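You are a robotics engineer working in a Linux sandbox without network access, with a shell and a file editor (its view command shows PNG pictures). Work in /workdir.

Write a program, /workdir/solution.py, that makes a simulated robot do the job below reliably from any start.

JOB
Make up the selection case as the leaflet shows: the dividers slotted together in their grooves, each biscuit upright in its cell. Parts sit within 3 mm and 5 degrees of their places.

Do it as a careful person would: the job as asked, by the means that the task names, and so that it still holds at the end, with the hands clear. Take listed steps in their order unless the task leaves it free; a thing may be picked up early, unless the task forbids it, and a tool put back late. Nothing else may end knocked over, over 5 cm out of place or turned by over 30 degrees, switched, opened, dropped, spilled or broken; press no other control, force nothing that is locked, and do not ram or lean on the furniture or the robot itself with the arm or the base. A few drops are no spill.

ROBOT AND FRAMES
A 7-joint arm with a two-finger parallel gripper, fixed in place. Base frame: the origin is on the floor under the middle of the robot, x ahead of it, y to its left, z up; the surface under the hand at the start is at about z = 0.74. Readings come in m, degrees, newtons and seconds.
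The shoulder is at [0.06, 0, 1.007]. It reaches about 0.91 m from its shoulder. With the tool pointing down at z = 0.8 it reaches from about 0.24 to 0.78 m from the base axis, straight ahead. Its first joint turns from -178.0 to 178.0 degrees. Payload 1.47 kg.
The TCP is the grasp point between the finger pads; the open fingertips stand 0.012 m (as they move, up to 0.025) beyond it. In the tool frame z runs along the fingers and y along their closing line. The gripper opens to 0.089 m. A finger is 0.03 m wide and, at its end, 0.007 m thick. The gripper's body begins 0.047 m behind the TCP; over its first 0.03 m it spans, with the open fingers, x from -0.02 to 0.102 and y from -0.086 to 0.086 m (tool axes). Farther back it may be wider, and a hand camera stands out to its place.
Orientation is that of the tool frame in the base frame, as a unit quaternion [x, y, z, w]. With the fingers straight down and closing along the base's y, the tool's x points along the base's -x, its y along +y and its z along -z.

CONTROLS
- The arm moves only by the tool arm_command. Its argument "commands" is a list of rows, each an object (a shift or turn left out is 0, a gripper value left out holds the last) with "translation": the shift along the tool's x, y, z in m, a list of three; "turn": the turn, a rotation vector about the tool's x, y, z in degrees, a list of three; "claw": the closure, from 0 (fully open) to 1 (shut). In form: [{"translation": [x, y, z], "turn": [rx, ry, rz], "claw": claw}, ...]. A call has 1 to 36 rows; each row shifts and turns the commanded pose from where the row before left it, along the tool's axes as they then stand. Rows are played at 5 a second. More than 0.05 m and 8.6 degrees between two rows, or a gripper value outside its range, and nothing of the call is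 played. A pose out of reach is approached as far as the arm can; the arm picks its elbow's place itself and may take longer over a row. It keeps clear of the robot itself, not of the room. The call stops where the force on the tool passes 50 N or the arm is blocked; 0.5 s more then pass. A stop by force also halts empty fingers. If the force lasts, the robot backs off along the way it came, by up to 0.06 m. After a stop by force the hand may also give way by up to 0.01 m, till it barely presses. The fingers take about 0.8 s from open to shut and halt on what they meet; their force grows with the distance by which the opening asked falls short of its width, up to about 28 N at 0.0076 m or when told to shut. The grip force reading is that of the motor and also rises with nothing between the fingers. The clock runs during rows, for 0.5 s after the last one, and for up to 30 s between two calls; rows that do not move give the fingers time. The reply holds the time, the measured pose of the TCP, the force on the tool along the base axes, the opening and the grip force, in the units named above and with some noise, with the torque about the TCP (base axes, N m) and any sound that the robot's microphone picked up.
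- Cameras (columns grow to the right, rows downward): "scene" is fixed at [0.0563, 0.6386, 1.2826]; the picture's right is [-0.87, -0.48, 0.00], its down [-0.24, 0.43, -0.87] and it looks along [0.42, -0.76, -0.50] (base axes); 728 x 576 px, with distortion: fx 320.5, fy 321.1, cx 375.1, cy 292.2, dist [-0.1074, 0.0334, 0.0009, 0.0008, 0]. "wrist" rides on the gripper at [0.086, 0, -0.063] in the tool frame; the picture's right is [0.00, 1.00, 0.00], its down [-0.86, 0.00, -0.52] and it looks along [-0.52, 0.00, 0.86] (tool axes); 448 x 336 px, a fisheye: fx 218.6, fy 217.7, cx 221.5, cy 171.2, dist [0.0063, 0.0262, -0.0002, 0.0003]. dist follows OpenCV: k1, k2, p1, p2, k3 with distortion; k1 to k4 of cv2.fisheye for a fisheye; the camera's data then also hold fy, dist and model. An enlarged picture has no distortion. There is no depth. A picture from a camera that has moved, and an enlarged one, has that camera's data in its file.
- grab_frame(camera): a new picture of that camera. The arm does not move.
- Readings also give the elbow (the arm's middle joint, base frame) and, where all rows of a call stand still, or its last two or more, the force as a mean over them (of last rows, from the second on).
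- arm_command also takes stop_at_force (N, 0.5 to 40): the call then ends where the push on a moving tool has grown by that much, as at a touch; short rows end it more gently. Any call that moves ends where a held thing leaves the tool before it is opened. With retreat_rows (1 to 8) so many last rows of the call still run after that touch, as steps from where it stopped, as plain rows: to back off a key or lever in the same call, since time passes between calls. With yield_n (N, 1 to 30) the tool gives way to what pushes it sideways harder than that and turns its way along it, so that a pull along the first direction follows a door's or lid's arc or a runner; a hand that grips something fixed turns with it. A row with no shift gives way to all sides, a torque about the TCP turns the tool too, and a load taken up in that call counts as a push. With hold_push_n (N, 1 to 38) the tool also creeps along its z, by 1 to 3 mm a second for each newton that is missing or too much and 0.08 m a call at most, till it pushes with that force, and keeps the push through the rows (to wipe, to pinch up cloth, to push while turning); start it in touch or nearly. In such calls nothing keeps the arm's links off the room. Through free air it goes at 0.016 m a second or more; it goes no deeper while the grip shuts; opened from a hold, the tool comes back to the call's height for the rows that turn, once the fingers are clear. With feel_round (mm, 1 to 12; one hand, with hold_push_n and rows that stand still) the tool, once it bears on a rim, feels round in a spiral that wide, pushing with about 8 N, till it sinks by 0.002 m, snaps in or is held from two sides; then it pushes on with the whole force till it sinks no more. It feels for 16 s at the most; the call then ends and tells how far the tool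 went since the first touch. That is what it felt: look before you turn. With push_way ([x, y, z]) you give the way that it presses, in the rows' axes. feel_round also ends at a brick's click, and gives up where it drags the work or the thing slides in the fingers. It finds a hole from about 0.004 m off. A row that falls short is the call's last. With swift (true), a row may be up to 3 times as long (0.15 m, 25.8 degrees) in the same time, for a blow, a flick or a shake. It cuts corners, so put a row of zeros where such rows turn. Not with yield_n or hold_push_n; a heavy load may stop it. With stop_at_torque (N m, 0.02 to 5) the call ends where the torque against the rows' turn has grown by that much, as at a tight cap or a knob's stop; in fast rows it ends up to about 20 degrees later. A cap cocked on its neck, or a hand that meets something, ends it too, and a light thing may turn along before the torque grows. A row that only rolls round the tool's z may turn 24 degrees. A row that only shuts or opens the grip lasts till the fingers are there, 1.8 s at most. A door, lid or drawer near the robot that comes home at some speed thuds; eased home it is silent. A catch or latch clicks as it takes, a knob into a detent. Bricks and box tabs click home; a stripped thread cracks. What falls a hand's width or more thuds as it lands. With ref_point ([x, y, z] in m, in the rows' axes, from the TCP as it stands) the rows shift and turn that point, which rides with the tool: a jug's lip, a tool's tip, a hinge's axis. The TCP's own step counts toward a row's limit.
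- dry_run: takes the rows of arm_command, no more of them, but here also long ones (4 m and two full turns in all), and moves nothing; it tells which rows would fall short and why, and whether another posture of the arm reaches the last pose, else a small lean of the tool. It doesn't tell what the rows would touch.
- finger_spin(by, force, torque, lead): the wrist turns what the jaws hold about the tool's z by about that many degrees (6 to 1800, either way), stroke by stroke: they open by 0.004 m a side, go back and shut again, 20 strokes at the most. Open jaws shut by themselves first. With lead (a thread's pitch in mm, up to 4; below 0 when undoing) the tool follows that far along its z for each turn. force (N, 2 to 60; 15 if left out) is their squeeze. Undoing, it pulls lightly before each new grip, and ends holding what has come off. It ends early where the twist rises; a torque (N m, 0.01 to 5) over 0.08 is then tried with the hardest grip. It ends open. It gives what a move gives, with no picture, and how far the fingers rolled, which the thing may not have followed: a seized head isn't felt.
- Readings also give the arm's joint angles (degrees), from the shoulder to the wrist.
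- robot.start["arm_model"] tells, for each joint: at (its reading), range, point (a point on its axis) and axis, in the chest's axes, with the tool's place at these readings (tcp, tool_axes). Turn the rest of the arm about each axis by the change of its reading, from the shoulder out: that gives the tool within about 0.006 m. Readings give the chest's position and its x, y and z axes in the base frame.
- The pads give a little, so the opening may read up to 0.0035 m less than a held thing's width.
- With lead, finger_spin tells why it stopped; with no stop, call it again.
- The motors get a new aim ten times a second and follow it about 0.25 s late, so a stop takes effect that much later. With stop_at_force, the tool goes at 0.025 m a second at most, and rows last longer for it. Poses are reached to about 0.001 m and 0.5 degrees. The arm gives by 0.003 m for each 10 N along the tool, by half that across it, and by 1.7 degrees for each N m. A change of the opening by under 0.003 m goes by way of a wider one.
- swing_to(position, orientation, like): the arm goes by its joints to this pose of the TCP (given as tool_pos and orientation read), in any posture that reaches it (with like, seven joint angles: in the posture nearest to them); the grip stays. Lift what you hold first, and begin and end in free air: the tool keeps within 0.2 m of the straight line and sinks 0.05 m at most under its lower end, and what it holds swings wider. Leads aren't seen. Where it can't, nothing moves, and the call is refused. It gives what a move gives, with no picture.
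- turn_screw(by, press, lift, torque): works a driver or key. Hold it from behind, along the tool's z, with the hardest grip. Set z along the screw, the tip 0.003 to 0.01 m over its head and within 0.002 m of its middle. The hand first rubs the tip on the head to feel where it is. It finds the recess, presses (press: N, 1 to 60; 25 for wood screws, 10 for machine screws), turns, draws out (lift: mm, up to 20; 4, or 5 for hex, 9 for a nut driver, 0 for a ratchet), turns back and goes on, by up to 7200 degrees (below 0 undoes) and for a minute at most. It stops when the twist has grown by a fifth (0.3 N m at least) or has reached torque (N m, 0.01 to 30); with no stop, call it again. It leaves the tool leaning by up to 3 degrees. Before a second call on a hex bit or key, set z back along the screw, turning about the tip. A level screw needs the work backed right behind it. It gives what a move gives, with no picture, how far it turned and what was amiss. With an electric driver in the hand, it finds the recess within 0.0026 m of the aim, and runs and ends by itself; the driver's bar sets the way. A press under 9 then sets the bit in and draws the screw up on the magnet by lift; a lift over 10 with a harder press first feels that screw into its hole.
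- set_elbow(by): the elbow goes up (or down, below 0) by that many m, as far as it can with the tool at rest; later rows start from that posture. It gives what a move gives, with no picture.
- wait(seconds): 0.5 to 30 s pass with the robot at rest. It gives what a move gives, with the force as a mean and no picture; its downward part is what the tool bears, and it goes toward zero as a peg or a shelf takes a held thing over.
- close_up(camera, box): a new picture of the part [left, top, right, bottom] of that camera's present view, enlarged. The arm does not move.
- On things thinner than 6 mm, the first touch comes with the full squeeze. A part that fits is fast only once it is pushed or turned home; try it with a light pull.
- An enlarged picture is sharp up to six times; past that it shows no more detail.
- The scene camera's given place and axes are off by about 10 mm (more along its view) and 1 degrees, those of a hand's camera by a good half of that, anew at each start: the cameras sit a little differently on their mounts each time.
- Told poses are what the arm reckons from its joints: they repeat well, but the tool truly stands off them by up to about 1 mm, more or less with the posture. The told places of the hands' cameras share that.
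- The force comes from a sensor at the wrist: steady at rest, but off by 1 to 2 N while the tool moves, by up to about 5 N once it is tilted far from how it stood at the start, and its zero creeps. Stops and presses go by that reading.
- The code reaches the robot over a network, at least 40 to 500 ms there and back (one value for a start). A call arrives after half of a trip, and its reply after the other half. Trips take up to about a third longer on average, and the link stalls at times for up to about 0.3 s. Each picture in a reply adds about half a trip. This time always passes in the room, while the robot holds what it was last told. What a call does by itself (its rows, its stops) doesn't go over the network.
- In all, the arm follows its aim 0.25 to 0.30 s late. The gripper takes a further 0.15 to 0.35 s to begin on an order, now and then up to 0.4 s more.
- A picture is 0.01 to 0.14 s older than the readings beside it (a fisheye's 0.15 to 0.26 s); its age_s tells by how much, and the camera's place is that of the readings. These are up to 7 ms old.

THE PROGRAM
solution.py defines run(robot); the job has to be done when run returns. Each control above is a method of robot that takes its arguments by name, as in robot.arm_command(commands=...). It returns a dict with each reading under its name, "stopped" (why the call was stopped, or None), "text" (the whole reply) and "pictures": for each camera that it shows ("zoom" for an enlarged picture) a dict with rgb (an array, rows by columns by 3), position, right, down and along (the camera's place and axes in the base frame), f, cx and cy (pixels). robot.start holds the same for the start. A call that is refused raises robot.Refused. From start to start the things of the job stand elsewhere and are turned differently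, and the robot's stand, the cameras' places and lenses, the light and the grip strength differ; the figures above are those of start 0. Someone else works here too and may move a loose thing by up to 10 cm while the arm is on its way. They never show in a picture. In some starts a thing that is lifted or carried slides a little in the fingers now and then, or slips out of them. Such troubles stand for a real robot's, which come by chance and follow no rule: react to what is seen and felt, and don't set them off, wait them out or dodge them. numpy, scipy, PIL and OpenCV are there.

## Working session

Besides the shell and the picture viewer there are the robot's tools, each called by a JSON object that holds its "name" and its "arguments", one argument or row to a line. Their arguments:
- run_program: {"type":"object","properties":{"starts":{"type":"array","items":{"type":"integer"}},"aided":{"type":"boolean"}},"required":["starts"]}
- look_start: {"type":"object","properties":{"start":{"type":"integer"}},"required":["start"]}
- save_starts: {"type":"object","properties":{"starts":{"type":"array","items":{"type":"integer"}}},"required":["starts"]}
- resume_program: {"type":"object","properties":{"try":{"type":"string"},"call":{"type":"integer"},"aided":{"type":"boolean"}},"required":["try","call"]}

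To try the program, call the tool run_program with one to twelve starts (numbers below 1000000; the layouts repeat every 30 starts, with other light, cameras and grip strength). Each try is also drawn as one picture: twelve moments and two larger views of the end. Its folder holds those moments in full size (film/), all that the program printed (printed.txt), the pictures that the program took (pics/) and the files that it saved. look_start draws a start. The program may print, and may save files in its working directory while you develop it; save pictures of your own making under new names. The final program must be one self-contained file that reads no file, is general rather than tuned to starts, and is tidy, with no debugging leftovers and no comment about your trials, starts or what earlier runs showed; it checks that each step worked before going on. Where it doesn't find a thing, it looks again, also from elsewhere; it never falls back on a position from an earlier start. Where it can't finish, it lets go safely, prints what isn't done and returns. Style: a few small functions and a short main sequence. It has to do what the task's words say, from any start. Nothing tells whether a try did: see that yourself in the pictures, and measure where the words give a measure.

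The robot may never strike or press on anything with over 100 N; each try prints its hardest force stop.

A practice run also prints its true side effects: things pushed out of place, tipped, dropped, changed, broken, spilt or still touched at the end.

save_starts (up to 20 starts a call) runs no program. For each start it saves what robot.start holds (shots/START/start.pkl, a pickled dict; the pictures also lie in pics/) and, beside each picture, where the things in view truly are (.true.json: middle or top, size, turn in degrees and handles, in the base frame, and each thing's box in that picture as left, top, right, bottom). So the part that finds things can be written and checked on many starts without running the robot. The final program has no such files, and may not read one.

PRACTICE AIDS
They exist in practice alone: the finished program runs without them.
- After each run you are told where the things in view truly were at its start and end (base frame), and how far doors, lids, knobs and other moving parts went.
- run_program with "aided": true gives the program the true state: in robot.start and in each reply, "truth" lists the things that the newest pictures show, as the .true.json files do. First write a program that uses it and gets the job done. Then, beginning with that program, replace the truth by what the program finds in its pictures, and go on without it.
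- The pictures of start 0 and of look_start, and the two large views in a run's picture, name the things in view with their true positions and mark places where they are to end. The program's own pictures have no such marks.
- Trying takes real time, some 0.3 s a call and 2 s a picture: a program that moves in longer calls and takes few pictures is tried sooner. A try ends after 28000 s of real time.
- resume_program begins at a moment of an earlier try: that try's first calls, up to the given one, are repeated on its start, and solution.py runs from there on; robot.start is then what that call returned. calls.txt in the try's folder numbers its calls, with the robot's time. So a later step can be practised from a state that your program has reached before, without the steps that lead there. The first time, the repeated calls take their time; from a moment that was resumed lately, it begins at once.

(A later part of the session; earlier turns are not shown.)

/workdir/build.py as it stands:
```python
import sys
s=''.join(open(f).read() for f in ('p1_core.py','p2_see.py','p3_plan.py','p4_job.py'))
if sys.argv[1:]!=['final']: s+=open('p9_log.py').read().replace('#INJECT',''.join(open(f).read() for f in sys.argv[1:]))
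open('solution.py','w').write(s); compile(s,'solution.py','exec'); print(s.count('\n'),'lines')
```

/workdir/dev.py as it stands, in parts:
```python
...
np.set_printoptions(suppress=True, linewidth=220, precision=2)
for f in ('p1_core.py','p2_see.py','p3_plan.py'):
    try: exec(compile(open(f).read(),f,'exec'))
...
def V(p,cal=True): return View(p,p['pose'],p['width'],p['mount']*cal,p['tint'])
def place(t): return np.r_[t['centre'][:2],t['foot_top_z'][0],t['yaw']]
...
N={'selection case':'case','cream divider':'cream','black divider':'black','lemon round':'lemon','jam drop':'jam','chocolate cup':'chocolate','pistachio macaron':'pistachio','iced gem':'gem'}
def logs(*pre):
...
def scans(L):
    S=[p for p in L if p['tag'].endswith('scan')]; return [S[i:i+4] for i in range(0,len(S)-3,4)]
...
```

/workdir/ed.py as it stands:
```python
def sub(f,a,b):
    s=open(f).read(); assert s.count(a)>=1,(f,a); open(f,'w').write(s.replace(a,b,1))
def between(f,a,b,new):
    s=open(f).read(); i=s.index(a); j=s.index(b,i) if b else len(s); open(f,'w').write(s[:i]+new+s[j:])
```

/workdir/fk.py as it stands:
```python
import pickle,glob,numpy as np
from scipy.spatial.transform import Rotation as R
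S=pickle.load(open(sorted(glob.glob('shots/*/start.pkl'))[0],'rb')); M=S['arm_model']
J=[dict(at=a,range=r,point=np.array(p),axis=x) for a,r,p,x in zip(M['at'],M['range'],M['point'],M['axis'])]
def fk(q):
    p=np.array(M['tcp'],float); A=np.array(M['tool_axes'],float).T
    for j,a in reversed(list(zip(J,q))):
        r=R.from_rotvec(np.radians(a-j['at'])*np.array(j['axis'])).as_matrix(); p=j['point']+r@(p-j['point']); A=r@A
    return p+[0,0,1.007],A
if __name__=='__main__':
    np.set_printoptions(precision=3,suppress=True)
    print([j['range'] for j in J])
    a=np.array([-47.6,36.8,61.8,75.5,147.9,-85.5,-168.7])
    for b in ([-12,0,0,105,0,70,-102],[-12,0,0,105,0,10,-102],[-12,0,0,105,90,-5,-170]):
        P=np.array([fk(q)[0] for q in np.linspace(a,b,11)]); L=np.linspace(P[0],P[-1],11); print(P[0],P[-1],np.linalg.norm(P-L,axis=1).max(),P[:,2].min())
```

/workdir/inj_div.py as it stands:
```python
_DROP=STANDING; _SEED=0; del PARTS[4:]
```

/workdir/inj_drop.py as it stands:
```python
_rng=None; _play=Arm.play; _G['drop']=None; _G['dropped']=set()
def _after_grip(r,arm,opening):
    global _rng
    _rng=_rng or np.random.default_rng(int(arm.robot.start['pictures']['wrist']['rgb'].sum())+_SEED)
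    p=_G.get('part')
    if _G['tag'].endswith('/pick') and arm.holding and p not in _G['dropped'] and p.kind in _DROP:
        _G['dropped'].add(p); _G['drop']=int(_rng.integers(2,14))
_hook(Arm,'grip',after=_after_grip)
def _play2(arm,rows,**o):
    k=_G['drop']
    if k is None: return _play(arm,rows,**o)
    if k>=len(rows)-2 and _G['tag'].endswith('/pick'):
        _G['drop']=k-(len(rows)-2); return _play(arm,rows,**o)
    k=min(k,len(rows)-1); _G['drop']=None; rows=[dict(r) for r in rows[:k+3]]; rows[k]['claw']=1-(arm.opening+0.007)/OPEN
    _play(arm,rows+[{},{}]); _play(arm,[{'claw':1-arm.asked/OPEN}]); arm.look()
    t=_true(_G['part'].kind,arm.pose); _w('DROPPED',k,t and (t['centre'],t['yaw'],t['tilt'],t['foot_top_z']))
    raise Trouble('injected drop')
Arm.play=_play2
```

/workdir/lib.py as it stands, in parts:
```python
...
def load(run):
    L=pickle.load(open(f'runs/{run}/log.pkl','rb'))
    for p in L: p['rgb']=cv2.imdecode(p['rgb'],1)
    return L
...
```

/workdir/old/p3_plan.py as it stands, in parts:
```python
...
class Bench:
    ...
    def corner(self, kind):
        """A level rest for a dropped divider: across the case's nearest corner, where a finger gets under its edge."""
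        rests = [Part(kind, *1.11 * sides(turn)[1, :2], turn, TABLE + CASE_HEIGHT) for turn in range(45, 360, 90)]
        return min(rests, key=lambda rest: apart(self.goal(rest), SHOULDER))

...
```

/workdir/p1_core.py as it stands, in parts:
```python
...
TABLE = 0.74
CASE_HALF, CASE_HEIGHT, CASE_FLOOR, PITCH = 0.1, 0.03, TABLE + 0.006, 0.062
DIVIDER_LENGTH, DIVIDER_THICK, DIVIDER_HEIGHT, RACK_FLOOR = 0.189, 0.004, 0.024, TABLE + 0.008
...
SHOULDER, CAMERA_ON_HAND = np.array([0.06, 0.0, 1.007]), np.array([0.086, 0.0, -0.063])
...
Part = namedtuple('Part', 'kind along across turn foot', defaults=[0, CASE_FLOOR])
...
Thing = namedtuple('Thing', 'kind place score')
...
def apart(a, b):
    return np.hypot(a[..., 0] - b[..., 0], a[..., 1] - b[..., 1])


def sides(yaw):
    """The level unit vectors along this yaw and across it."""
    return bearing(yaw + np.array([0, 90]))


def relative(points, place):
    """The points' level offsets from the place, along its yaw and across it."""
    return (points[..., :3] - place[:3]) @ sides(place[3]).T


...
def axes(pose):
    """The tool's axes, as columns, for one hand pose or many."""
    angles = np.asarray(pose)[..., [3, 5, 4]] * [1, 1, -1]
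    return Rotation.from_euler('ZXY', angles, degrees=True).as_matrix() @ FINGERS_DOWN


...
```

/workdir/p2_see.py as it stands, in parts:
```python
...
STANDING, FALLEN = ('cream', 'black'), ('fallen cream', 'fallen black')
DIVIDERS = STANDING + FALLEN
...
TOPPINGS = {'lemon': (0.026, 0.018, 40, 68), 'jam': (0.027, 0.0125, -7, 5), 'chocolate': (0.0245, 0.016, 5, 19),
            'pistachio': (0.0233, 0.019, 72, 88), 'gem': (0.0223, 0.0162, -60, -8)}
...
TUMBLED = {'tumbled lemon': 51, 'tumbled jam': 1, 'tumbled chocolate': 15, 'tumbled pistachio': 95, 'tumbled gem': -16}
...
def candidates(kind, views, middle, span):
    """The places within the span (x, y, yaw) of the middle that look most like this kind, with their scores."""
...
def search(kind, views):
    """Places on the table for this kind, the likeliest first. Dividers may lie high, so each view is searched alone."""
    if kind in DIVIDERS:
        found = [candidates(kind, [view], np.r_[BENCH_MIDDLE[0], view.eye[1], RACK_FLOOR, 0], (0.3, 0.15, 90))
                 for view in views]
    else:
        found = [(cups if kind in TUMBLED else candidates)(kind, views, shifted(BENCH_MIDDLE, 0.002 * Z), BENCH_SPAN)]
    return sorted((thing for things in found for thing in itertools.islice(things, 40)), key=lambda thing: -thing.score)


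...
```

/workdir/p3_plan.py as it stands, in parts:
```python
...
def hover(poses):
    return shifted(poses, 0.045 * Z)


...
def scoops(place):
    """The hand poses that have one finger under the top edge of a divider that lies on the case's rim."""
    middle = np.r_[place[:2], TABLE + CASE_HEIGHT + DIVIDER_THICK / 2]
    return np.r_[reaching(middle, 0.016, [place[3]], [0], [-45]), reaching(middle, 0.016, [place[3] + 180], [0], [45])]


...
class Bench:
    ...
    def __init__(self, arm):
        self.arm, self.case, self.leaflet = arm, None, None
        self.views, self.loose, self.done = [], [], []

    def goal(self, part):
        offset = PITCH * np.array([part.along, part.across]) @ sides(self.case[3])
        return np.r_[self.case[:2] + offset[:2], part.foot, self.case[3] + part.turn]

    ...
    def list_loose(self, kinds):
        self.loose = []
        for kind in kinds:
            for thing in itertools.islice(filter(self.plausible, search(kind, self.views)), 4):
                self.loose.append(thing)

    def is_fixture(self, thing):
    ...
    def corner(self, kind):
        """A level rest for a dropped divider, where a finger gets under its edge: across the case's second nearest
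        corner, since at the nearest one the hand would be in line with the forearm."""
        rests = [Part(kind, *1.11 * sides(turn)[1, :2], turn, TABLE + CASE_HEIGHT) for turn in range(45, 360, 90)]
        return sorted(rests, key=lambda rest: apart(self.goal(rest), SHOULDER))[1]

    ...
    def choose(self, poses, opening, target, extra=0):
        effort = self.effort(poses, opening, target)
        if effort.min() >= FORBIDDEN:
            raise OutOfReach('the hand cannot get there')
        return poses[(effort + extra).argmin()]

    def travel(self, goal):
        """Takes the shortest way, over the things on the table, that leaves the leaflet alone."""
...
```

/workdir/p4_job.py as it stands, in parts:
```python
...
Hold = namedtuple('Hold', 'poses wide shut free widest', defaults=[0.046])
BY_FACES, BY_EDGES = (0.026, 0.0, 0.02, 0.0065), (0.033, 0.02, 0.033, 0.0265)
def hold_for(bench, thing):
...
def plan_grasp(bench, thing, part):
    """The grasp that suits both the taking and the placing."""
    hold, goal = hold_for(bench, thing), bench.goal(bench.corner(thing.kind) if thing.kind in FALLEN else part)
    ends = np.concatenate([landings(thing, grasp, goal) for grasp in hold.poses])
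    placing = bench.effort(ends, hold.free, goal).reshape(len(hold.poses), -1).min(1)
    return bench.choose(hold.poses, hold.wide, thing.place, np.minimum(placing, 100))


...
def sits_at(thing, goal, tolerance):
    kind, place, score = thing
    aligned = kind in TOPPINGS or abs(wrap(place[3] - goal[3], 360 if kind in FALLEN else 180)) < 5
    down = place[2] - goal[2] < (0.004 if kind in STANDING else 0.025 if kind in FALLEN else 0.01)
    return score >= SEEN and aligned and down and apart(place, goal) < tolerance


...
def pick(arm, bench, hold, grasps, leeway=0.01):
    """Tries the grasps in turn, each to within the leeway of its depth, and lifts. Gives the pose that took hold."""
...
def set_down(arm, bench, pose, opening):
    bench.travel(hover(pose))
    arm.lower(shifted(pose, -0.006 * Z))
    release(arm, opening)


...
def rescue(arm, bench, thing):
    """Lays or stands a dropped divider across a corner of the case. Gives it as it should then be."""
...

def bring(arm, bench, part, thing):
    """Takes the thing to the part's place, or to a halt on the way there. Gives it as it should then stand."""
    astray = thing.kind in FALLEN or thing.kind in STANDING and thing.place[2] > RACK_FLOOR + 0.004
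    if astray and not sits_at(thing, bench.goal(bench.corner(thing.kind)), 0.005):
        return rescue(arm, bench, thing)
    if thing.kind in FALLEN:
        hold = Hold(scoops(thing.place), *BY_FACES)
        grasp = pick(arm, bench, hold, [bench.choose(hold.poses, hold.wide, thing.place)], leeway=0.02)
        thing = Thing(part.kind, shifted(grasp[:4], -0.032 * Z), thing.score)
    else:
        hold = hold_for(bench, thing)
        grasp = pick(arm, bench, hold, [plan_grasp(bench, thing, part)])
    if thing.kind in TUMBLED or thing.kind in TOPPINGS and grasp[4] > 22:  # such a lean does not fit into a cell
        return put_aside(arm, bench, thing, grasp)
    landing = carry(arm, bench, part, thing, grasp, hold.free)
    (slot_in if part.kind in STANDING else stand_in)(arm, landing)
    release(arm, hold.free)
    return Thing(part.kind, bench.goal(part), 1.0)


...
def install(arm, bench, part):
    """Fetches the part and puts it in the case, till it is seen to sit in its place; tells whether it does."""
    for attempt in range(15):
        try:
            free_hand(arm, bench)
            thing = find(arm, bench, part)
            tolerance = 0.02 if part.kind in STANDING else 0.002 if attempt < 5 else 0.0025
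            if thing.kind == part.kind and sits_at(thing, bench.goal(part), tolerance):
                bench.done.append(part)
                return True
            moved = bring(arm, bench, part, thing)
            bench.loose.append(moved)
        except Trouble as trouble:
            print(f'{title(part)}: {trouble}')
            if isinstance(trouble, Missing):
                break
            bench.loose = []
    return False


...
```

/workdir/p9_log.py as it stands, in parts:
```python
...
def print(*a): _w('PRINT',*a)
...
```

```bash
cd /workdir && cat > t_surv3.py <<'E'
from dev import *
import warnings,glob,os; warnings.simplefilter('ignore')
if not os.path.exists('sf.pkl'):
    out=[]
    for d in sorted(glob.glob('runs/0*')):
        r=d[5:]
        if r[:3] not in ('018','020','022','028','031'): continue
        try: L=logs(r)[r]
        except Exception as e: continue
        seen=set()
        for S in scans(L):
            T={tuple(t['centre']):t for p in S for t in p['truth'] if 'divider' in t['name'] and t['name'] in N}
            for c,t in T.items():
                key=tuple(np.round(c,2))
                if t['tilt']>45 and key not in seen: seen.add(key); out.append((r,S,t))
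    pickle.dump(out,open('sf.pkl','wb'))
for r,S,t in pickle.load(open('sf.pkl','rb')):
    kind='fallen '+N[t['name']]; row=[]
    for z in (0.74,0.748,0.757,0.765,0.77):
        s=0
        for p in S:
            for th in candidates(kind,[V(p)],np.r_[t['centre'][:2],z,t['yaw']],(0.024,0.024,4)):
                if (abs(relative(th.place,place(t)))<[0.04,0.02]).all(): s=max(s,th.score)
        row.append(s)
    print(r,kind[7:],t['centre'],t['tilt'],np.array(row))
E
python3 t_surv3.py
```

```text
018_start60 cream [0.556, 0.113, 0.766] 90 [0.45 0.44 0.42 0.41 0.41]
018_start60 cream [0.551, 0.113, 0.766] 91 [0.47 0.45 0.43 0.41 0.4 ]
018_start60 cream [0.549, 0.105, 0.765] 91 [0.5  0.5  0.47 0.46 0.45]
018_start60 cream [0.544, 0.106, 0.765] 92 [0.49 0.48 0.46 0.43 0.42]
018_start60 cream [0.607, 0.043, 0.772] 90 [0.53 0.58 0.66 0.67 0.66]
018_start60 cream [0.638, 0.131, 0.772] 90 [0.39 0.37 0.36 0.36 0.36]
018_start60 cream [0.643, 0.114, 0.768] 86 [0.48 0.46 0.44 0.44 0.44]
018_start61 cream [0.572, 0.241, 0.762] 90 [0.61 0.64 0.63 0.63 0.62]
018_start61 cream [0.522, 0.495, 0.759] 90 [0.46 0.49 0.5  0.48 0.47]
018_start61 black [0.645, 0.46, 0.759] 90 [0.43 0.5  0.53 0.52 0.51]
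018_start61 black [0.593, 0.421, 0.763] 87 [0.35 0.35 0.35 0.36 0.36]
018_start62 cream [0.616, 0.286, 0.759] 90 [0.59 0.61 0.62 0.6  0.58]
018_start62 cream [0.614, 0.286, 0.759] 90 [0.54 0.57 0.58 0.56 0.55]
018_start62 cream [0.605, 0.287, 0.759] 90 [0.56 0.59 0.6  0.59 0.58]
018_start62 cream [0.555, 0.281, 0.759] 90 [0.48 0.51 0.52 0.51 0.5 ]
018_start62 cream [0.626, 0.046, 0.761] 91 [0.69 0.71 0.71 0.68 0.64]
018_start62 black [0.59, 0.163, 0.769] 96 [0.17 0.18 0.18 0.17 0.18]
018_start64 cream [0.545, 0.144, 0.767] 91 [0.43 0.43 0.41 0.39 0.37]
018_start64 cream [0.599, 0.078, 0.76] 90 [0.68 0.69 0.69 0.7  0.71]
018_start64 cream [0.532, 0.311, 0.759] 90 [0.51 0.55 0.54 0.54 0.5 ]
018_start64 black [0.638, 0.344, 0.759] 90 [0.41 0.43 0.43 0.42 0.42]
018_start64 black [0.618, 0.196, 0.742] 90 [0.49 0.5  0.5  0.47 0.45]
018_start64 black [0.617, 0.209, 0.742] 90 [0.25 0.25 0.23 0.23 0.24]
018_start65 cream [0.497, 0.455, 0.759] 90 [0.59 0.63 0.64 0.61 0.6 ]
018_start65 cream [0.484, 0.456, 0.759] 90 [0.56 0.58 0.58 0.56 0.55]
018_start65 cream [0.472, 0.456, 0.759] 90 [0.52 0.54 0.53 0.49 0.48]
018_start65 cream [0.465, 0.457, 0.759] 90 [0.62 0.65 0.63 0.59 0.57]
018_start65 cream [0.452, 0.458, 0.759] 90 [0.53 0.57 0.57 0.53 0.5 ]
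018_start65 cream [0.437, 0.458, 0.759] 90 [0.56 0.6  0.59 0.57 0.53]
018_start65 cream [0.613, 0.214, 0.766] 61 [0.51 0.5  0.51 0.49 0.47]
018_start65 cream [0.64, 0.209, 0.772] 90 [0.41 0.4  0.34 0.33 0.33]
018_start65 cream [0.611, 0.215, 0.761] 90 [0.65 0.68 0.67 0.65 0.61]
018_start65 cream [0.654, 0.209, 0.772] 90 [0.55 0.57 0.63 0.66 0.66]
018_start66 cream [0.46, 0.232, 0.769] 94 [0.49 0.52 0.56 0.58 0.58]
018_start66 cream [0.515, 0.152, 0.76] 89 [0.42 0.42 0.4  0.4  0.39]
018_start66 cream [0.514, 0.152, 0.76] 89 [0.36 0.34 0.31 0.31 0.3 ]
018_start67 cream [0.412, 0.472, 0.759] 90 [0.51 0.53 0.54 0.53 0.5 ]
018_start67 black [0.526, 0.41, 0.742] 90 [0.4  0.39 0.36 0.34 0.31]
018_start67 black [0.534, 0.402, 0.742] 90 [0.62 0.61 0.57 0.51 0.48]
020_start60 cream [0.568, 0.116, 0.767] 92 [0.47 0.44 0.42 0.4  0.4 ]
020_start62 cream [0.577, 0.262, 0.759] 90 [0.59 0.62 0.63 0.6  0.57]
020_start62 cream [0.566, 0.261, 0.759] 90 [0.57 0.6  0.6  0.58 0.54]
020_start65 cream [0.478, 0.457, 0.759] 90 [0.55 0.57 0.58 0.57 0.55]
020_start65 cream [0.475, 0.466, 0.759] 90 [0.54 0.57 0.58 0.57 0.55]
020_start65 cream [0.466, 0.469, 0.759] 90 [0.55 0.58 0.58 0.56 0.53]
020_start66 cream [0.522, 0.342, 0.757] 87 [0.4  0.39 0.37 0.34 0.33]
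020_start68 cream [0.441, 0.203, 0.765] 96 [0.51 0.51 0.56 0.62 0.63]
022_start60 cream [0.565, 0.096, 0.764] 90 [0.52 0.5  0.5  0.48 0.46]
022_start60 cream [0.612, 0.31, 0.759] 90 [0.56 0.59 0.58 0.55 0.51]
022_start60 black [0.615, 0.219, 0.756] 84 [0.56 0.57 0.56 0.53 0.5 ]
022_start60 black [0.561, 0.176, 0.742] 90 [0.54 0.48 0.42 0.41 0.37]
022_start62 cream [0.556, 0.276, 0.759] 90 [0.51 0.54 0.54 0.55 0.53]
022_start62 black [0.582, 0.167, 0.768] 98 [0.23 0.23 0.25 0.25 0.26]
022_start62 black [0.566, 0.196, 0.754] 77 [0.15 0.14 0.11 0.   0.  ]
022_start64 cream [0.575, 0.15, 0.767] 86 [0.49 0.45 0.43 0.4  0.36]
022_start64 cream [0.566, 0.33, 0.759] 90 [0.45 0.47 0.45 0.43 0.39]
022_start64 black [0.599, 0.277, 0.759] 90 [0.29 0.33 0.35 0.37 0.38]
022_start64 black [0.575, 0.25, 0.758] 82 [0.64 0.67 0.68 0.66 0.63]
022_start65 cream [0.529, 0.426, 0.759] 90 [0.57 0.59 0.61 0.58 0.57]
022_start65 cream [0.55, 0.162, 0.772] 90 [0.53 0.54 0.59 0.59 0.58]
022_start66 cream [0.487, 0.284, 0.765] 89 [0.52 0.52 0.49 0.44 0.4 ]
022_start66 cream [0.519, 0.302, 0.762] 89 [0.53 0.52 0.47 0.42 0.42]
022_start68 cream [0.561, 0.399, 0.759] 90 [0.51 0.54 0.53 0.52 0.51]
022_start68 cream [0.576, 0.366, 0.759] 90 [0.44 0.41 0.37 0.35 0.34]
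022_start68 black [0.513, 0.197, 0.772] 90 [0.4  0.39 0.39 0.36 0.39]
028_start60 black [0.669, 0.314, 0.759] 90 [0.47 0.5  0.49 0.46 0.44]
028_start60 black [0.669, 0.317, 0.759] 90 [0.59 0.6  0.58 0.55 0.5 ]
028_start62 black [0.596, 0.129, 0.773] 89 [0.3  0.33 0.34 0.34 0.33]
028_start64 cream [0.528, 0.192, 0.77] 87 [0.45 0.45 0.5  0.52 0.51]
028_start64 cream [0.567, 0.329, 0.759] 90 [0.5  0.51 0.51 0.46 0.44]
028_start64 black [0.632, 0.332, 0.759] 90 [0.45 0.46 0.42 0.38 0.36]
028_start65 cream [0.479, 0.461, 0.759] 90 [0.54 0.56 0.58 0.56 0.54]
028_start65 black [0.524, 0.377, 0.757] 86 [0.58 0.56 0.53 0.48 0.48]
028_start66 black [0.659, 0.402, 0.759] 90 [0.46 0.49 0.51 0.49 0.47]
028_start66 black [0.625, 0.391, 0.759] 90 [0.39 0.39 0.37 0.36 0.35]
028_start68 cream [0.564, 0.371, 0.757] 91 [0.42 0.42 0.37 0.37 0.36]
031_start61 cream [0.545, 0.401, 0.766] 93 [0.44 0.41 0.4  0.4  0.4 ]
031_start61 cream [0.608, 0.332, 0.768] 90 [0.5  0.49 0.48 0.44 0.43]
031_start61 black [0.551, 0.359, 0.772] 90 [0.37 0.39 0.4  0.45 0.46]
031_start63 black [0.576, 0.205, 0.766] 97 [0.31 0.31 0.3  0.32 0.32]
031_start63 black [0.576, 0.206, 0.766] 97 [0.31 0.29 0.28 0.29 0.31]
031_start63 black [0.578, 0.207, 0.765] 97 [0.31 0.31 0.28 0.3  0.29]
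031_start65 cream [0.479, 0.462, 0.759] 90 [0.54 0.57 0.58 0.57 0.56]
031_start65 cream [0.474, 0.464, 0.759] 90 [0.58 0.61 0.61 0.6  0.57]
031_start65 cream [0.471, 0.466, 0.759] 90 [0.53 0.56 0.58 0.57 0.53]
031_start65 cream [0.465, 0.467, 0.759] 90 [0.53 0.57 0.58 0.57 0.54]
031_start68 cream [0.493, 0.325, 0.762] 96 [0.54 0.58 0.59 0.63 0.65]
031_start68 black [0.547, 0.148, 0.772] 90 [0.29 0.3  0.31 0.34 0.34]
031_start68 black [0.55, 0.144, 0.772] 90 [0.15 0.13 0.13 0.13 0.13]
031_start69 cream [0.547, 0.393, 0.759] 90 [0.49 0.47 0.46 0.45 0.43]
031_start69 black [0.575, 0.319, 0.774] 91 [0.23 0.23 0.24 0.24 0.23]
031_start69 black [0.583, 0.139, 0.772] 90 [0.4  0.42 0.43 0.42 0.43]
031_start78 cream [0.61, 0.271, 0.766] 94 [0.53 0.56 0.55 0.52 0.5 ]
031_start78 black [0.744, 0.201, 0.772] 90 [0.53 0.56 0.6  0.61 0.61]
031_start78 black [0.686, 0.257, 0.772] 90 [0.46 0.45 0.51 0.53 0.53]
031_start78 black [0.684, 0.26, 0.772] 90 [0.45 0.46 0.52 0.54 0.54]
031_start78 black [0.681, 0.254, 0.772] 90 [0.45 0.45 0.52 0.54 0.55]
```

```bash
cd /workdir && python3 - <<'E'
from dev import *
for r,ts in (('028_start65',(132,150,398,419)),('028_start60',(373,)),('028_start66',(141,703))):
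    L=logs(r)[r]
    for t in ts:
        i=min(range(len(L)),key=lambda i:abs(L[i]['time']-t))
        for p in L[i:i+2]: print(r,p['time'],p['pose'],p['joints'])
from fk import fk
from scipy.optimize import least_squares
for pose in ([0.538,0.155,0.786,135,0,-45],[0.538,0.155,0.831,135,0,-45],[0.538,0.155,0.88,135,0,-45],[0.45,0.11,0.831,135,0,-45],[0.68,0.155,0.831,135,0,-45]):
    pose=np.array(pose)
    def e(q): p,A=fk(q); return np.r_[(p-pose[:3])*10,(A-axes(pose)).ravel(),q[2]*0.01]
    print(pose,least_squares(e,[15,0,0,140,0,40,-110]).x.round())
E
```

```text
028_start65 132.6 [  0.55   0.16   0.88 -44.56   0.11   0.04] [24.4, 14.0, -6.7, 115.3, 2.0, 50.6, 61.3]
028_start65 151.2 [  0.56   0.28   0.84 -89.6    0.49  -0.16] [58.0, 33.2, -34.3, 99.7, 21.8, 54.2, 104.6]
028_start65 151.2 [  0.56   0.28   0.84 -89.6    0.49  -0.16] [58.0, 33.2, -34.3, 99.7, 21.8, 54.2, 104.6]
028_start65 153.7 [  0.57   0.21   0.82 -89.51   0.16   0.32] [54.3, 29.5, -35.4, 108.7, 21.9, 48.5, 97.2]
028_start65 397.9 [  0.55   0.16   0.88 135.08  -0.     0.  ] [-0.7, 14.7, 19.9, 115.3, -6.3, 51.0, -112.5]
028_start65 418.5 [ 0.53  0.24  0.84 -0.   -0.    0.11] [11.5, 52.4, 32.6, 67.3, 152.6, -67.6, -136.1]
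028_start65 418.5 [ 0.53  0.24  0.84 -0.   -0.    0.11] [11.5, 52.4, 32.6, 67.3, 152.6, -67.6, -136.1]
028_start65 457.2 [  0.5    0.     0.93  67.67   1.69 -26.17] [-58.1, 64.9, 103.9, 126.5, 91.9, -85.6, -175.6]
028_start60 373.5 [  0.54   0.01   0.88 127.02  -0.15   0.31] [-24.3, 9.8, 25.7, 122.0, -5.9, 49.5, -122.0]
028_start60 394.1 [ 0.52  0.03  0.84 -7.68 -0.24  0.1 ] [-70.5, 43.3, 80.8, 124.2, -51.1, 60.2, 46.6]
028_start66 141.5 [  0.46   0.11   0.88 134.46   0.04  -0.11] [-15.1, -4.5, 30.2, 137.5, 3.2, 46.4, -121.7]
028_start66 158.7 [ 0.47  0.09  0.84 89.59 -0.24  0.08] [54.8, 4.0, -42.8, 136.9, 3.8, 40.4, -80.5]
028_start66 702.8 [  0.46   0.11   0.88 -44.77  -0.32  -0.13] [-14.6, -4.0, 29.5, 137.0, 3.0, 46.7, 57.6]
028_start66 719.9 [ 0.44  0.13  0.84  0.34 -0.11  0.11] [-0.2, -1.8, 18.7, 142.6, 1.1, 39.2, 17.4]
[  0.54   0.15   0.79 135.     0.   -45.  ] [ -3.  31.  -0. 140. -56. -39. -79.]
[  0.54   0.15   0.83 135.     0.   -45.  ] [  16.   10.   -0.  137.  110.   22. -223.]
[  0.54   0.15   0.88 135.     0.   -45.  ] [  17.    2.    0.  139.   97.   20. -208.]
[  0.45   0.11   0.83 135.     0.   -45.  ] [  11.   -5.    0.  155.  111.   25. -229.]
[  0.68   0.15   0.83 135.     0.   -45.  ] [  12.   30.    0.  110.   88.   23. -203.]
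```

```bash
cd /workdir && python3 - <<'E'
from ed import *
sub('p3_plan.py','''        """A level rest for a dropped divider, where a finger gets under its edge: across the case's second nearest
        corner, since at the nearest one the hand would be in line with the forearm."""
        rests = [Part(kind, *1.11 * sides(turn)[1, :2], turn, TABLE + CASE_HEIGHT) for turn in range(45, 360, 90)]
        return sorted(rests, key=lambda rest: apart(self.goal(rest), SHOULDER))[1]''','''        """A level rest for a dropped divider: across the case's nearest corner, where a finger gets under its edge."""
        rests = [Part(kind, *1.11 * sides(turn)[1, :2], turn, TABLE + CASE_HEIGHT) for turn in range(45, 360, 90)]
        return min(rests, key=lambda rest: apart(self.goal(rest), SHOULDER))''')
between('p4_job.py','def bring(arm','    if thing.kind in TUMBLED or thing.kind in TOPPINGS and grasp','''def stand_up(arm, bench, kind, place):
    """Turns a divider that lies across the case's corner onto its edge there. Gives it as it should then be."""
    hold, rest = Hold(scoops(place), *BY_FACES), bench.goal(bench.corner(kind))
    grasp = bench.choose(hold.poses, hold.wide, place)
    upright = np.r_[rest[:3] + 0.032 * Z, grasp[3], 0, 0]
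    bench.travel(hover(upright))
    pick(arm, bench, hold, [grasp], leeway=0.02)
    set_down(arm, bench, upright, hold.free)
    return Thing(kind, rest, 1.0)


def bring(arm, bench, part, thing):
    """Takes the thing to the part's place, or to a halt on the way there. Gives it as it should then stand."""
    astray = thing.kind in FALLEN or thing.kind in STANDING and thing.place[2] > RACK_FLOOR + 0.004
    if astray and not sits_at(thing, bench.goal(bench.corner(thing.kind)), 0.007):
        return rescue(arm, bench, thing)
    if thing.kind in FALLEN:
        return stand_up(arm, bench, part.kind, thing.place)
    hold = hold_for(bench, thing)
    grasp = pick(arm, bench, hold, [plan_grasp(bench, thing, part)])
''')
sub('p3_plan.py','''        self.arm, self.case, self.leaflet = arm, None, None
''','''        self.arm, self.case, self.leaflet, self.mishap = arm, None, None, SHOULDER
''')
sub('p3_plan.py','''        self.loose = []
        for kind in kinds:
            for thing in itertools.islice(filter(self.plausible, search(kind, self.views)), 4):
                self.loose.append(thing)
''','''        """Lists the likeliest places for each kind; a divider is likelier where the hand last lost something."""
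        self.loose = []
        for kind in kinds:
            found = [Thing(kind, place, score + 0.15 * (kind in DIVIDERS and apart(place, self.mishap) < 0.07))
                     for _, place, score in search(kind, self.views)]
            for thing in itertools.islice(filter(self.plausible, sorted(found, key=lambda thing: -thing.score)), 4):
                self.loose.append(thing)
''')
sub('p2_see.py','''    """Places on the table for this kind, the likeliest first. Dividers may lie high, so each view is searched alone."""''','''    """Places on the table that look like this kind. Dividers may lie high, so each view is searched alone."""''')
sub('p2_see.py','''    return sorted((thing for things in found for thing in itertools.islice(things, 40)), key=lambda thing: -thing.score)''','''    return [thing for things in found for thing in itertools.islice(things, 40)]''')
sub('p4_job.py','''            bench.loose = []
    return False''','''            bench.loose, bench.mishap = [], arm.pose
    return False''')
E
grep -n "def bring" -A22 p4_job.py | tail -14; python3 - <<'E'
import glob,re,numpy as np
from dev import logs
# distance between hand at stop and thing
for f in sorted(glob.glob('runs/0[123]*/trace.txt')):
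    T=open(f).read().split('\n')
    for i,l in enumerate(T):
        if 'STOP' in l and 'left the tool' in l and 'divider' in T[i+1]:
            p=np.array(eval(re.search(r'\[.*?\]',l)[0])); r=f.split('/')[1]; t=float(l[:7]); k='cream' if 'cream' in T[i+1] else 'black'
            try: L=logs(r)[r]
            except Exception: continue
            S=[q for q in L if q['time']>t][:4]; C=[(np.hypot(*(np.array(x['centre'])-p)[:2]).round(3),x['tilt']) for q in S for x in q['truth'] if x['name']==k+' divider']
            print(r,t,k,p[2],min(C) if C else None)
E
```

```text
228-    if thing.kind in TUMBLED or thing.kind in TOPPINGS and grasp[4] > 22:  # such a lean does not fit into a cell
229-        return put_aside(arm, bench, thing, grasp)
230-    landing = carry(arm, bench, part, thing, grasp, hold.free)
231-    (slot_in if part.kind in STANDING else stand_in)(arm, landing)
232-    release(arm, hold.free)
233-    return Thing(part.kind, bench.goal(part), 1.0)
234-
235-
236-def free_hand(arm, bench):
237-    """Puts back what a failed step left in the hand; an arm that stays strained does so without turning it."""
238-    bench.ease_arm()
239-    if arm.holding:
240-        pose, opening = arm.taken_from
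241-        set_down(arm, bench, np.r_[pose[:3], arm.pose[3:]] if arm.strained else pose, opening)
014_start31 162.6 black 0.8036 (np.float64(0.005), 0)
014_start37 44.6 cream 0.8255 (np.float64(0.143), 89)
014_start41 51.2 cream 0.8066 (np.float64(0.0), 0)
015_start31 160.3 cream 0.8304 (np.float64(0.078), 0)
015_start34 203.9 black 0.8068 (np.float64(0.001), 0)
015_start34 282.8 black 0.8353 (np.float64(0.038), 0)
015_start60 108.7 black 0.8037 (np.float64(0.001), 0)
018_start60 371.0 cream 0.7961 (np.float64(0.002), 91)
018_start60 401.0 cream 0.796 (np.float64(0.002), 91)
018_start60 518.2 cream 0.8121 (np.float64(0.009), 91)
018_start60 604.7 cream 0.8049 (np.float64(0.004), 90)
018_start60 759.5 black 0.8057 (np.float64(0.001), 0)
018_start64 91.0 cream 0.8339 (np.float64(0.013), 12)
018_start64 393.3 cream 0.8087 (np.float64(0.003), 90)
018_start66 100.9 cream 0.8001 (np.float64(0.005), 89)
020_start70 58.1 cream 0.806 (np.float64(0.002), 0)
024_start34 79.3 cream 0.8054 (np.float64(0.001), 0)
024_start41 163.9 black 0.8299 (np.float64(0.089), 90)
026_start121 52.7 cream 0.8319 (np.float64(0.146), 0)
026_start128 53.3 cream 0.8327 (np.float64(0.082), 9)
027_start108 52.7 cream 0.823 (np.float64(0.04), 9)
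028_start60 147.6 cream 0.8064 (np.float64(0.001), 0)
028_start64 615.4 black 0.8177 (np.float64(0.005), 5)
031_start65 412.3 cream 0.8514 (np.float64(0.004), 90)
031_start68 105.2 cream 0.8362 (np.float64(0.08), 96)
031_start70 406.8 black 0.8045 (np.float64(0.001), 0)
```

```bash
cd /workdir && sed -i 's/apart(place, self.mishap) < 0.07/apart(place, self.mishap) < 0.1/' p3_plan.py && python3 build.py inj_div.py inj_drop.py
```

```text
1195 lines
```

{"name": "run_program", "arguments": {
  "starts": [63,65,68,71,72,73,74,78],
  "aided": true
}}

```text
start 63: the program ran to its end; ended at 625 s after 366 calls; force stops 0; side effects: none; picture: runs/032_start63/film.png
truly, at the start (base frame, m): selection case middle [0.52, 0.055, 0.755], turned -79.0 degrees; cream divider middle [0.585, 0.308, 0.76], turned -103.0 degrees; cream divider middle [0.624, 0.299, 0.76], turned -103.0 degrees; black divider middle [0.663, 0.29, 0.76], turned -103.0 degrees; black divider middle [0.702, 0.281, 0.76], turned -103.0 degrees; iced gem middle [0.594, -0.185, 0.757], turned 3.0 degrees; chocolate cup middle [0.52, -0.132, 0.757], turned 127.0 degrees; pistachio macaron middle [0.671, -0.114, 0.757], turned -133.0 degrees; jam drop middle [0.804, -0.248, 0.754], turned -8.0 degrees; lemon round middle [0.546, -0.256, 0.757], turned -115.0 degrees; jam drop middle [0.689, -0.026, 0.754], turned -131.0 degrees; pistachio macaron middle [0.575, -0.338, 0.754], turned 118.0 degrees; chocolate cup middle [0.365, -0.284, 0.754], turned 36.0 degrees; iced gem middle [0.397, -0.108, 0.754], turned 75.0 degrees; divider rack middle [0.643, 0.294, 0.748], turned -103.0 degrees; baking tray middle [0.593, -0.202, 0.744], turned -90.0 degrees
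truly, at the end (base frame, m): selection case middle [0.519, 0.055, 0.755], turned -79.0 degrees; cream divider middle [0.488, 0.05, 0.758], turned -79.0 degrees; cream divider middle [0.549, 0.061, 0.758], turned 101.0 degrees; black divider middle [0.524, 0.025, 0.758], turned 11.0 degrees; black divider middle [0.512, 0.086, 0.758], turned -169.0 degrees; iced gem middle [0.594, -0.185, 0.757], turned 3.0 degrees; chocolate cup middle [0.52, -0.132, 0.757], turned 127.0 degrees; pistachio macaron middle [0.671, -0.114, 0.757], turned -133.0 degrees; jam drop middle [0.804, -0.248, 0.754], turned -8.0 degrees; lemon round middle [0.546, -0.256, 0.757], turned -115.0 degrees; jam drop middle [0.689, -0.026, 0.754], turned -131.0 degrees; pistachio macaron middle [0.575, -0.338, 0.754], turned 118.0 degrees; chocolate cup middle [0.365, -0.284, 0.754], turned 36.0 degrees; iced gem middle [0.397, -0.108, 0.754], turned 75.0 degrees; baking tray middle [0.593, -0.202, 0.744], turned -90.0 degrees; selection leaflet middle [0.869, 0.041, 0.873], turned -88.0 degrees

start 65: the program ran to its end; ended at 696 s after 371 calls; force stops 0; side effects: none; picture: runs/032_start65/film.png
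truly, at the start (base frame, m): selection case middle [0.596, 0.208, 0.755], turned -90.0 degrees; cream divider middle [0.468, 0.462, 0.76], turned -97.0 degrees; cream divider middle [0.508, 0.457, 0.76], turned -97.0 degrees; black divider middle [0.548, 0.453, 0.76], turned -97.0 degrees; black divider middle [0.588, 0.448, 0.76], turned -97.0 degrees; iced gem middle [0.439, 0.187, 0.754], turned 117.0 degrees; chocolate cup middle [0.331, 0.026, 0.754], turned 0.0 degrees; pistachio macaron middle [0.852, -0.17, 0.754], turned -107.0 degrees; jam drop middle [0.563, -0.135, 0.757], turned -44.0 degrees; lemon round middle [0.69, -0.106, 0.757], turned -84.0 degrees; jam drop middle [0.363, 0.123, 0.754], turned 131.0 degrees; pistachio macaron middle [0.669, 0.03, 0.757], turned 11.0 degrees; chocolate cup middle [0.521, -0.009, 0.757], turned 5.0 degrees; iced gem middle [0.419, -0.05, 0.754], turned 12.0 degrees; baking tray middle [0.594, -0.045, 0.744], turned -90.0 degrees
truly, at the end (base frame, m): selection case middle [0.596, 0.208, 0.755], turned -90.0 degrees; cream divider middle [0.565, 0.207, 0.758], turned -90.0 degrees; cream divider middle [0.627, 0.208, 0.758], turned -90.0 degrees; black divider middle [0.595, 0.239, 0.758], turned -179.0 degrees; black divider middle [0.596, 0.176, 0.758], turned -180.0 degrees; iced gem middle [0.439, 0.187, 0.754], turned 117.0 degrees; chocolate cup middle [0.331, 0.026, 0.754], turned 0.0 degrees; pistachio macaron middle [0.852, -0.17, 0.754], turned -107.0 degrees; jam drop middle [0.563, -0.135, 0.757], turned -44.0 degrees; lemon round middle [0.69, -0.106, 0.757], turned -84.0 degrees; jam drop middle [0.363, 0.123, 0.754], turned 131.0 degrees; pistachio macaron middle [0.669, 0.03, 0.757],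 turned 11.0 degrees; chocolate cup middle [0.521, -0.009, 0.757], turned 5.0 degrees; iced gem middle [0.419, -0.05, 0.754], turned 12.0 degrees; baking tray middle [0.594, -0.045, 0.744], turned -90.0 degrees

start 68: the program ran to its end; ended at 1521 s after 802 calls; force stops 0; side effects: none; picture: runs/032_start68/film.png
truly, at the start (base frame, m): selection case middle [0.499, 0.166, 0.755], turned -1.0 degrees; cream divider middle [0.572, 0.399, 0.76], turned -87.0 degrees; cream divider middle [0.612, 0.401, 0.76], turned -87.0 degrees; black divider middle [0.652, 0.402, 0.76], turned -87.0 degrees; black divider middle [0.692, 0.404, 0.76], turned -87.0 degrees; iced gem middle [0.361, -0.14, 0.754], turned 45.0 degrees; chocolate cup middle [0.576, -0.174, 0.757], turned -10.0 degrees; pistachio macaron middle [0.668, -0.053, 0.757], turned -175.0 degrees; jam drop middle [0.642, -0.179, 0.757], turned -66.0 degrees; lemon round middle [0.766, -0.235, 0.754], turned -168.0 degrees; jam drop middle [0.676, 0.105, 0.754], turned 20.0 degrees; pistachio macaron middle [0.552, -0.107, 0.757], turned 165.0 degrees; chocolate cup middle [0.44, -0.203, 0.754], turned 61.0 degrees; iced gem middle [0.817, -0.169, 0.754], turned -87.0 degrees; baking tray middle [0.593, -0.102, 0.744], turned -90.0 degrees
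truly, at the end (base frame, m): selection case middle [0.499, 0.166, 0.755], turned -1.0 degrees; cream divider middle [0.499, 0.197, 0.758], turned -1.0 degrees; cream divider middle [0.498, 0.135, 0.758], turned 179.0 degrees; black divider middle [0.529, 0.166, 0.758], turned -92.0 degrees; black divider middle [0.702, 0.398, 0.759], turned -87.0 degrees; iced gem middle [0.361, -0.14, 0.754], turned 45.0 degrees; chocolate cup middle [0.576, -0.174, 0.757], turned -10.0 degrees; pistachio macaron middle [0.668, -0.053, 0.757], turned -175.0 degrees; jam drop middle [0.642, -0.179, 0.757], turned -66.0 degrees; lemon round middle [0.766, -0.235, 0.754], turned -168.0 degrees; jam drop middle [0.676, 0.105, 0.754], turned 20.0 degrees; pistachio macaron middle [0.552, -0.107, 0.757], turned 165.0 degrees; chocolate cup middle [0.44, -0.203, 0.754], turned 61.0 degrees; iced gem middle [0.817, -0.169, 0.754], turned -87.0 degrees; baking tray middle [0.593, -0.102, 0.744], turned -90.0 degrees

start 71: the program ran to its end; ended at 884 s after 556 calls; force stops 0; side effects: none; picture: runs/032_start71/film.png
truly, at the start (base frame, m): selection case middle [0.656, 0.055, 0.755], turned -95.0 degrees; cream divider middle [0.602, 0.279, 0.76], turned -84.0 degrees; cream divider middle [0.641, 0.283, 0.76], turned -84.0 degrees; black divider middle [0.681, 0.287, 0.76], turned -84.0 degrees; black divider middle [0.721, 0.291, 0.76], turned -84.0 degrees; iced gem middle [0.727, -0.227, 0.757], turned -39.0 degrees; chocolate cup middle [0.483, 0.205, 0.754], turned -93.0 degrees; pistachio macaron middle [0.568, -0.27, 0.757], turned 7.0 degrees; jam drop middle [0.464, -0.266, 0.754], turned -155.0 degrees; lemon round middle [0.427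, -0.123, 0.754], turned 161.0 degrees; jam drop middle [0.713, -0.111, 0.757], turned 141.0 degrees; pistachio macaron middle [0.443, -0.028, 0.754], turned -85.0 degrees; chocolate cup middle [0.589, -0.2, 0.757], turned -97.0 degrees; iced gem middle [0.922, -0.128, 0.754], turned 53.0 degrees; baking tray middle [0.643, -0.202, 0.744], turned -90.0 degrees
truly, at the end (base frame, m): selection case middle [0.657, 0.06, 0.755], turned -96.0 degrees; cream divider middle [0.626, 0.063, 0.758], turned -96.0 degrees; cream divider middle [0.687, 0.057, 0.758], turned -96.0 degrees; black divider middle [0.66, 0.091, 0.758], turned -6.0 degrees; black divider middle [0.653, 0.03, 0.758], turned 174.0 degrees; iced gem middle [0.727, -0.227, 0.757], turned -39.0 degrees; chocolate cup middle [0.483, 0.205, 0.754], turned -93.0 degrees; pistachio macaron middle [0.568, -0.27, 0.757], turned 7.0 degrees; jam drop middle [0.464, -0.266, 0.754], turned -155.0 degrees; lemon round middle [0.427, -0.123, 0.754], turned 161.0 degrees; jam drop middle [0.713, -0.111, 0.757], turned 141.0 degrees; pistachio macaron middle [0.443, -0.028, 0.754], turned -85.0 degrees; chocolate cup middle [0.589, -0.2, 0.757], turned -97.0 degrees; iced gem middle [0.922, -0.128, 0.754], turned 53.0 degrees; baking tray middle [0.643, -0.202, 0.744], turned -90.0 degrees

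start 72: the program ran to its end; ended at 630 s after 412 calls; force stops 0; side effects: none; picture: runs/032_start72/film.png
truly, at the start (base frame, m): selection case middle [0.599, 0.097, 0.755], turned -88.0 degrees; cream divider middle [0.424, 0.343, 0.76], turned -82.0 degrees; cream divider middle [0.463, 0.348, 0.76], turned -82.0 degrees; black divider middle [0.503, 0.353, 0.76], turned -82.0 degrees; black divider middle [0.543, 0.359, 0.76], turned -82.0 degrees; iced gem middle [0.805, -0.103, 0.754], turned -165.0 degrees; chocolate cup middle [0.399, -0.135, 0.754], turned 112.0 degrees; pistachio macaron middle [0.662, -0.188, 0.757], turned 149.0 degrees; jam drop middle [0.52, -0.222, 0.757], turned -159.0 degrees; lemon round middle [0.373, 0.013, 0.754], turned -126.0 degrees; jam drop middle [0.59, -0.116, 0.757], turned 84.0 degrees; pistachio macaron middle [0.524, -0.302, 0.754], turned -30.0 degrees; chocolate cup middle [0.385, 0.093, 0.754], turned -22.0 degrees; iced gem middle [0.516, -0.118, 0.757], turned 149.0 degrees; divider rack middle [0.483, 0.351, 0.748], turned -82.0 degrees
truly, at the end (base frame, m): selection case middle [0.599, 0.097, 0.755], turned -88.0 degrees; cream divider middle [0.568, 0.096, 0.758], turned -88.0 degrees; cream divider middle [0.63, 0.098, 0.758], turned -88.0 degrees; black divider middle [0.598, 0.128, 0.758], turned 2.0 degrees; black divider middle [0.6, 0.066, 0.758], turned 2.0 degrees; iced gem middle [0.805, -0.103, 0.754], turned -165.0 degrees; chocolate cup middle [0.399, -0.135, 0.754], turned 112.0 degrees; pistachio macaron middle [0.662, -0.188, 0.757], turned 149.0 degrees; jam drop middle [0.52, -0.222, 0.757], turned -159.0 degrees; lemon round middle [0.373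, 0.013, 0.754], turned -126.0 degrees; jam drop middle [0.59, -0.116, 0.757], turned 84.0 degrees; pistachio macaron middle [0.524, -0.302, 0.754], turned -30.0 degrees; chocolate cup middle [0.385, 0.093, 0.754], turned -22.0 degrees; iced gem middle [0.516, -0.118, 0.757], turned 149.0 degrees; baking tray middle [0.593, -0.152, 0.744], turned -90.0 degrees

start 73: the program ran to its end; ended at 657 s after 385 calls; force stops 0; side effects: none; picture: runs/032_start73/film.png
truly, at the start (base frame, m): selection case middle [0.646, 0.143, 0.755], turned -90.0 degrees; cream divider middle [0.563, 0.431, 0.76], turned -103.0 degrees; cream divider middle [0.602, 0.422, 0.76], turned -103.0 degrees; black divider middle [0.641, 0.412, 0.76], turned -103.0 degrees; black divider middle [0.68, 0.403, 0.76], turned -103.0 degrees; iced gem middle [0.879, -0.173, 0.754], turned -43.0 degrees; chocolate cup middle [0.468, 0.0, 0.754], turned -160.0 degrees; pistachio macaron middle [0.664, -0.234, 0.754], turned 3.0 degrees; jam drop middle [0.574, -0.241, 0.754], turned -6.0 degrees; lemon round middle [0.738, -0.085, 0.757], turned -63.0 degrees; jam drop middle [0.549, -0.04, 0.757], turned 20.0 degrees; pistachio macaron middle [0.721, -0.164, 0.757], turned -124.0 degrees; chocolate cup middle [0.449, -0.07, 0.754], turned 153.0 degrees; iced gem middle [0.654, -0.029, 0.757], turned 140.0 degrees; baking tray middle [0.643, -0.102, 0.744], turned -90.0 degrees
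truly, at the end (base frame, m): selection case middle [0.646, 0.143, 0.755], turned -90.0 degrees; cream divider middle [0.615, 0.143, 0.758], turned 90.0 degrees; cream divider middle [0.677, 0.143, 0.758], turned 90.0 degrees; black divider middle [0.646, 0.112, 0.758], turned -180.0 degrees; black divider middle [0.646, 0.174, 0.758], turned -179.0 degrees; iced gem middle [0.879, -0.173, 0.754], turned -43.0 degrees; chocolate cup middle [0.468, 0.0, 0.754], turned -160.0 degrees; pistachio macaron middle [0.664, -0.234, 0.754], turned 3.0 degrees; jam drop middle [0.574, -0.241, 0.754], turned -6.0 degrees; lemon round middle [0.738, -0.085, 0.757], turned -63.0 degrees; jam drop middle [0.549, -0.04, 0.757], turned 20.0 degrees; pistachio macaron middle [0.721, -0.164, 0.757], turned -124.0 degrees; chocolate cup middle [0.449, -0.07, 0.754], turned 153.0 degrees; iced gem middle [0.654, -0.029, 0.757], turned 140.0 degrees; baking tray middle [0.643, -0.102, 0.744], turned -90.0 degrees

start 74: the program ran to its end; ended at 540 s after 338 calls; force stops 0; side effects: none; picture: runs/032_start74/film.png
truly, at the start (base frame, m): selection case middle [0.693, 0.096, 0.755], turned -97.0 degrees; cream divider middle [0.627, 0.319, 0.76], turned -88.0 degrees; cream divider middle [0.667, 0.32, 0.76], turned -88.0 degrees; black divider middle [0.707, 0.322, 0.76], turned -88.0 degrees; black divider middle [0.747, 0.323, 0.76], turned -88.0 degrees; iced gem middle [0.899, -0.18, 0.754], turned 89.0 degrees; chocolate cup middle [0.611, -0.14, 0.757], turned 105.0 degrees; pistachio macaron middle [0.865, -0.248, 0.754], turned 30.0 degrees; jam drop middle [0.47, 0.022, 0.754], turned 151.0 degrees; lemon round middle [0.693, -0.162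, 0.757], turned -96.0 degrees; jam drop middle [0.458, -0.051, 0.754], turned 10.0 degrees; pistachio macaron middle [0.499, -0.253, 0.754], turned -156.0 degrees; chocolate cup middle [0.509, 0.136, 0.754], turned -12.0 degrees; iced gem middle [0.766, -0.082, 0.757], turned 26.0 degrees; baking tray middle [0.693, -0.152, 0.744], turned -90.0 degrees
truly, at the end (base frame, m): selection case middle [0.693, 0.096, 0.755], turned -97.0 degrees; cream divider middle [0.662, 0.099, 0.758], turned -97.0 degrees; cream divider middle [0.724, 0.092, 0.758], turned -97.0 degrees; black divider middle [0.689, 0.065, 0.758], turned -7.0 degrees; black divider middle [0.696, 0.127, 0.758], turned 173.0 degrees; iced gem middle [0.899, -0.18, 0.754], turned 89.0 degrees; chocolate cup middle [0.611, -0.14, 0.757], turned 105.0 degrees; pistachio macaron middle [0.865, -0.248, 0.754], turned 30.0 degrees; jam drop middle [0.47, 0.022, 0.754], turned 151.0 degrees; lemon round middle [0.693, -0.162, 0.757], turned -96.0 degrees; jam drop middle [0.458, -0.051, 0.754], turned 10.0 degrees; pistachio macaron middle [0.499, -0.253, 0.754], turned -156.0 degrees; chocolate cup middle [0.509, 0.136, 0.754], turned -12.0 degrees; iced gem middle [0.766, -0.082, 0.757], turned 26.0 degrees; baking tray middle [0.693, -0.152, 0.744], turned -90.0 degrees

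start 78: the program ran to its end; ended at 866 s after 440 calls; force stops 0; side effects: none; picture: runs/032_start78/film.png
truly, at the start (base frame, m): selection case middle [0.732, 0.205, 0.755], turned -2.0 degrees; cream divider middle [0.504, 0.419, 0.76], turned -61.0 degrees; cream divider middle [0.539, 0.438, 0.76], turned -61.0 degrees; black divider middle [0.574, 0.458, 0.76], turned -61.0 degrees; black divider middle [0.609, 0.477, 0.76], turned -61.0 degrees; iced gem middle [0.67, -0.129, 0.757], turned 1.0 degrees; chocolate cup middle [0.687, 0.013, 0.757], turned -65.0 degrees; pistachio macaron middle [0.463, -0.1, 0.754], turned 55.0 degrees; jam drop middle [0.487, -0.185, 0.754], turned -81.0 degrees; lemon round middle [0.732, -0.055, 0.757], turned 64.0 degrees; jam drop middle [0.667, -0.187, 0.754], turned 81.0 degrees; pistachio macaron middle [0.451, 0.059, 0.754], turned 164.0 degrees; chocolate cup middle [0.466, 0.187, 0.754], turned -15.0 degrees; iced gem middle [0.766, 0.018, 0.757], turned 26.0 degrees
truly, at the end (base frame, m): selection case middle [0.732, 0.205, 0.755], turned -2.0 degrees; cream divider middle [0.733, 0.236, 0.758], turned 178.0 degrees; cream divider middle [0.731, 0.174, 0.758], turned 178.0 degrees; black divider middle [0.701, 0.206, 0.758], turned -92.0 degrees; black divider middle [0.763, 0.204, 0.758], turned -92.0 degrees; iced gem middle [0.67, -0.129, 0.757], turned 1.0 degrees; chocolate cup middle [0.687, 0.013, 0.757], turned -65.0 degrees; pistachio macaron middle [0.463, -0.1, 0.754], turned 55.0 degrees; jam drop middle [0.487, -0.185, 0.754], turned -81.0 degrees; lemon round middle [0.732, -0.055, 0.757], turned 64.0 degrees; jam drop middle [0.667, -0.187, 0.754],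 turned 81.0 degrees; pistachio macaron middle [0.451, 0.059, 0.754], turned 164.0 degrees; chocolate cup middle [0.466, 0.187, 0.754], turned -15.0 degrees; iced gem middle [0.766, 0.018, 0.757], turned 26.0 degrees; baking tray middle [0.693, -0.052, 0.744], turned -90.0 degrees
```

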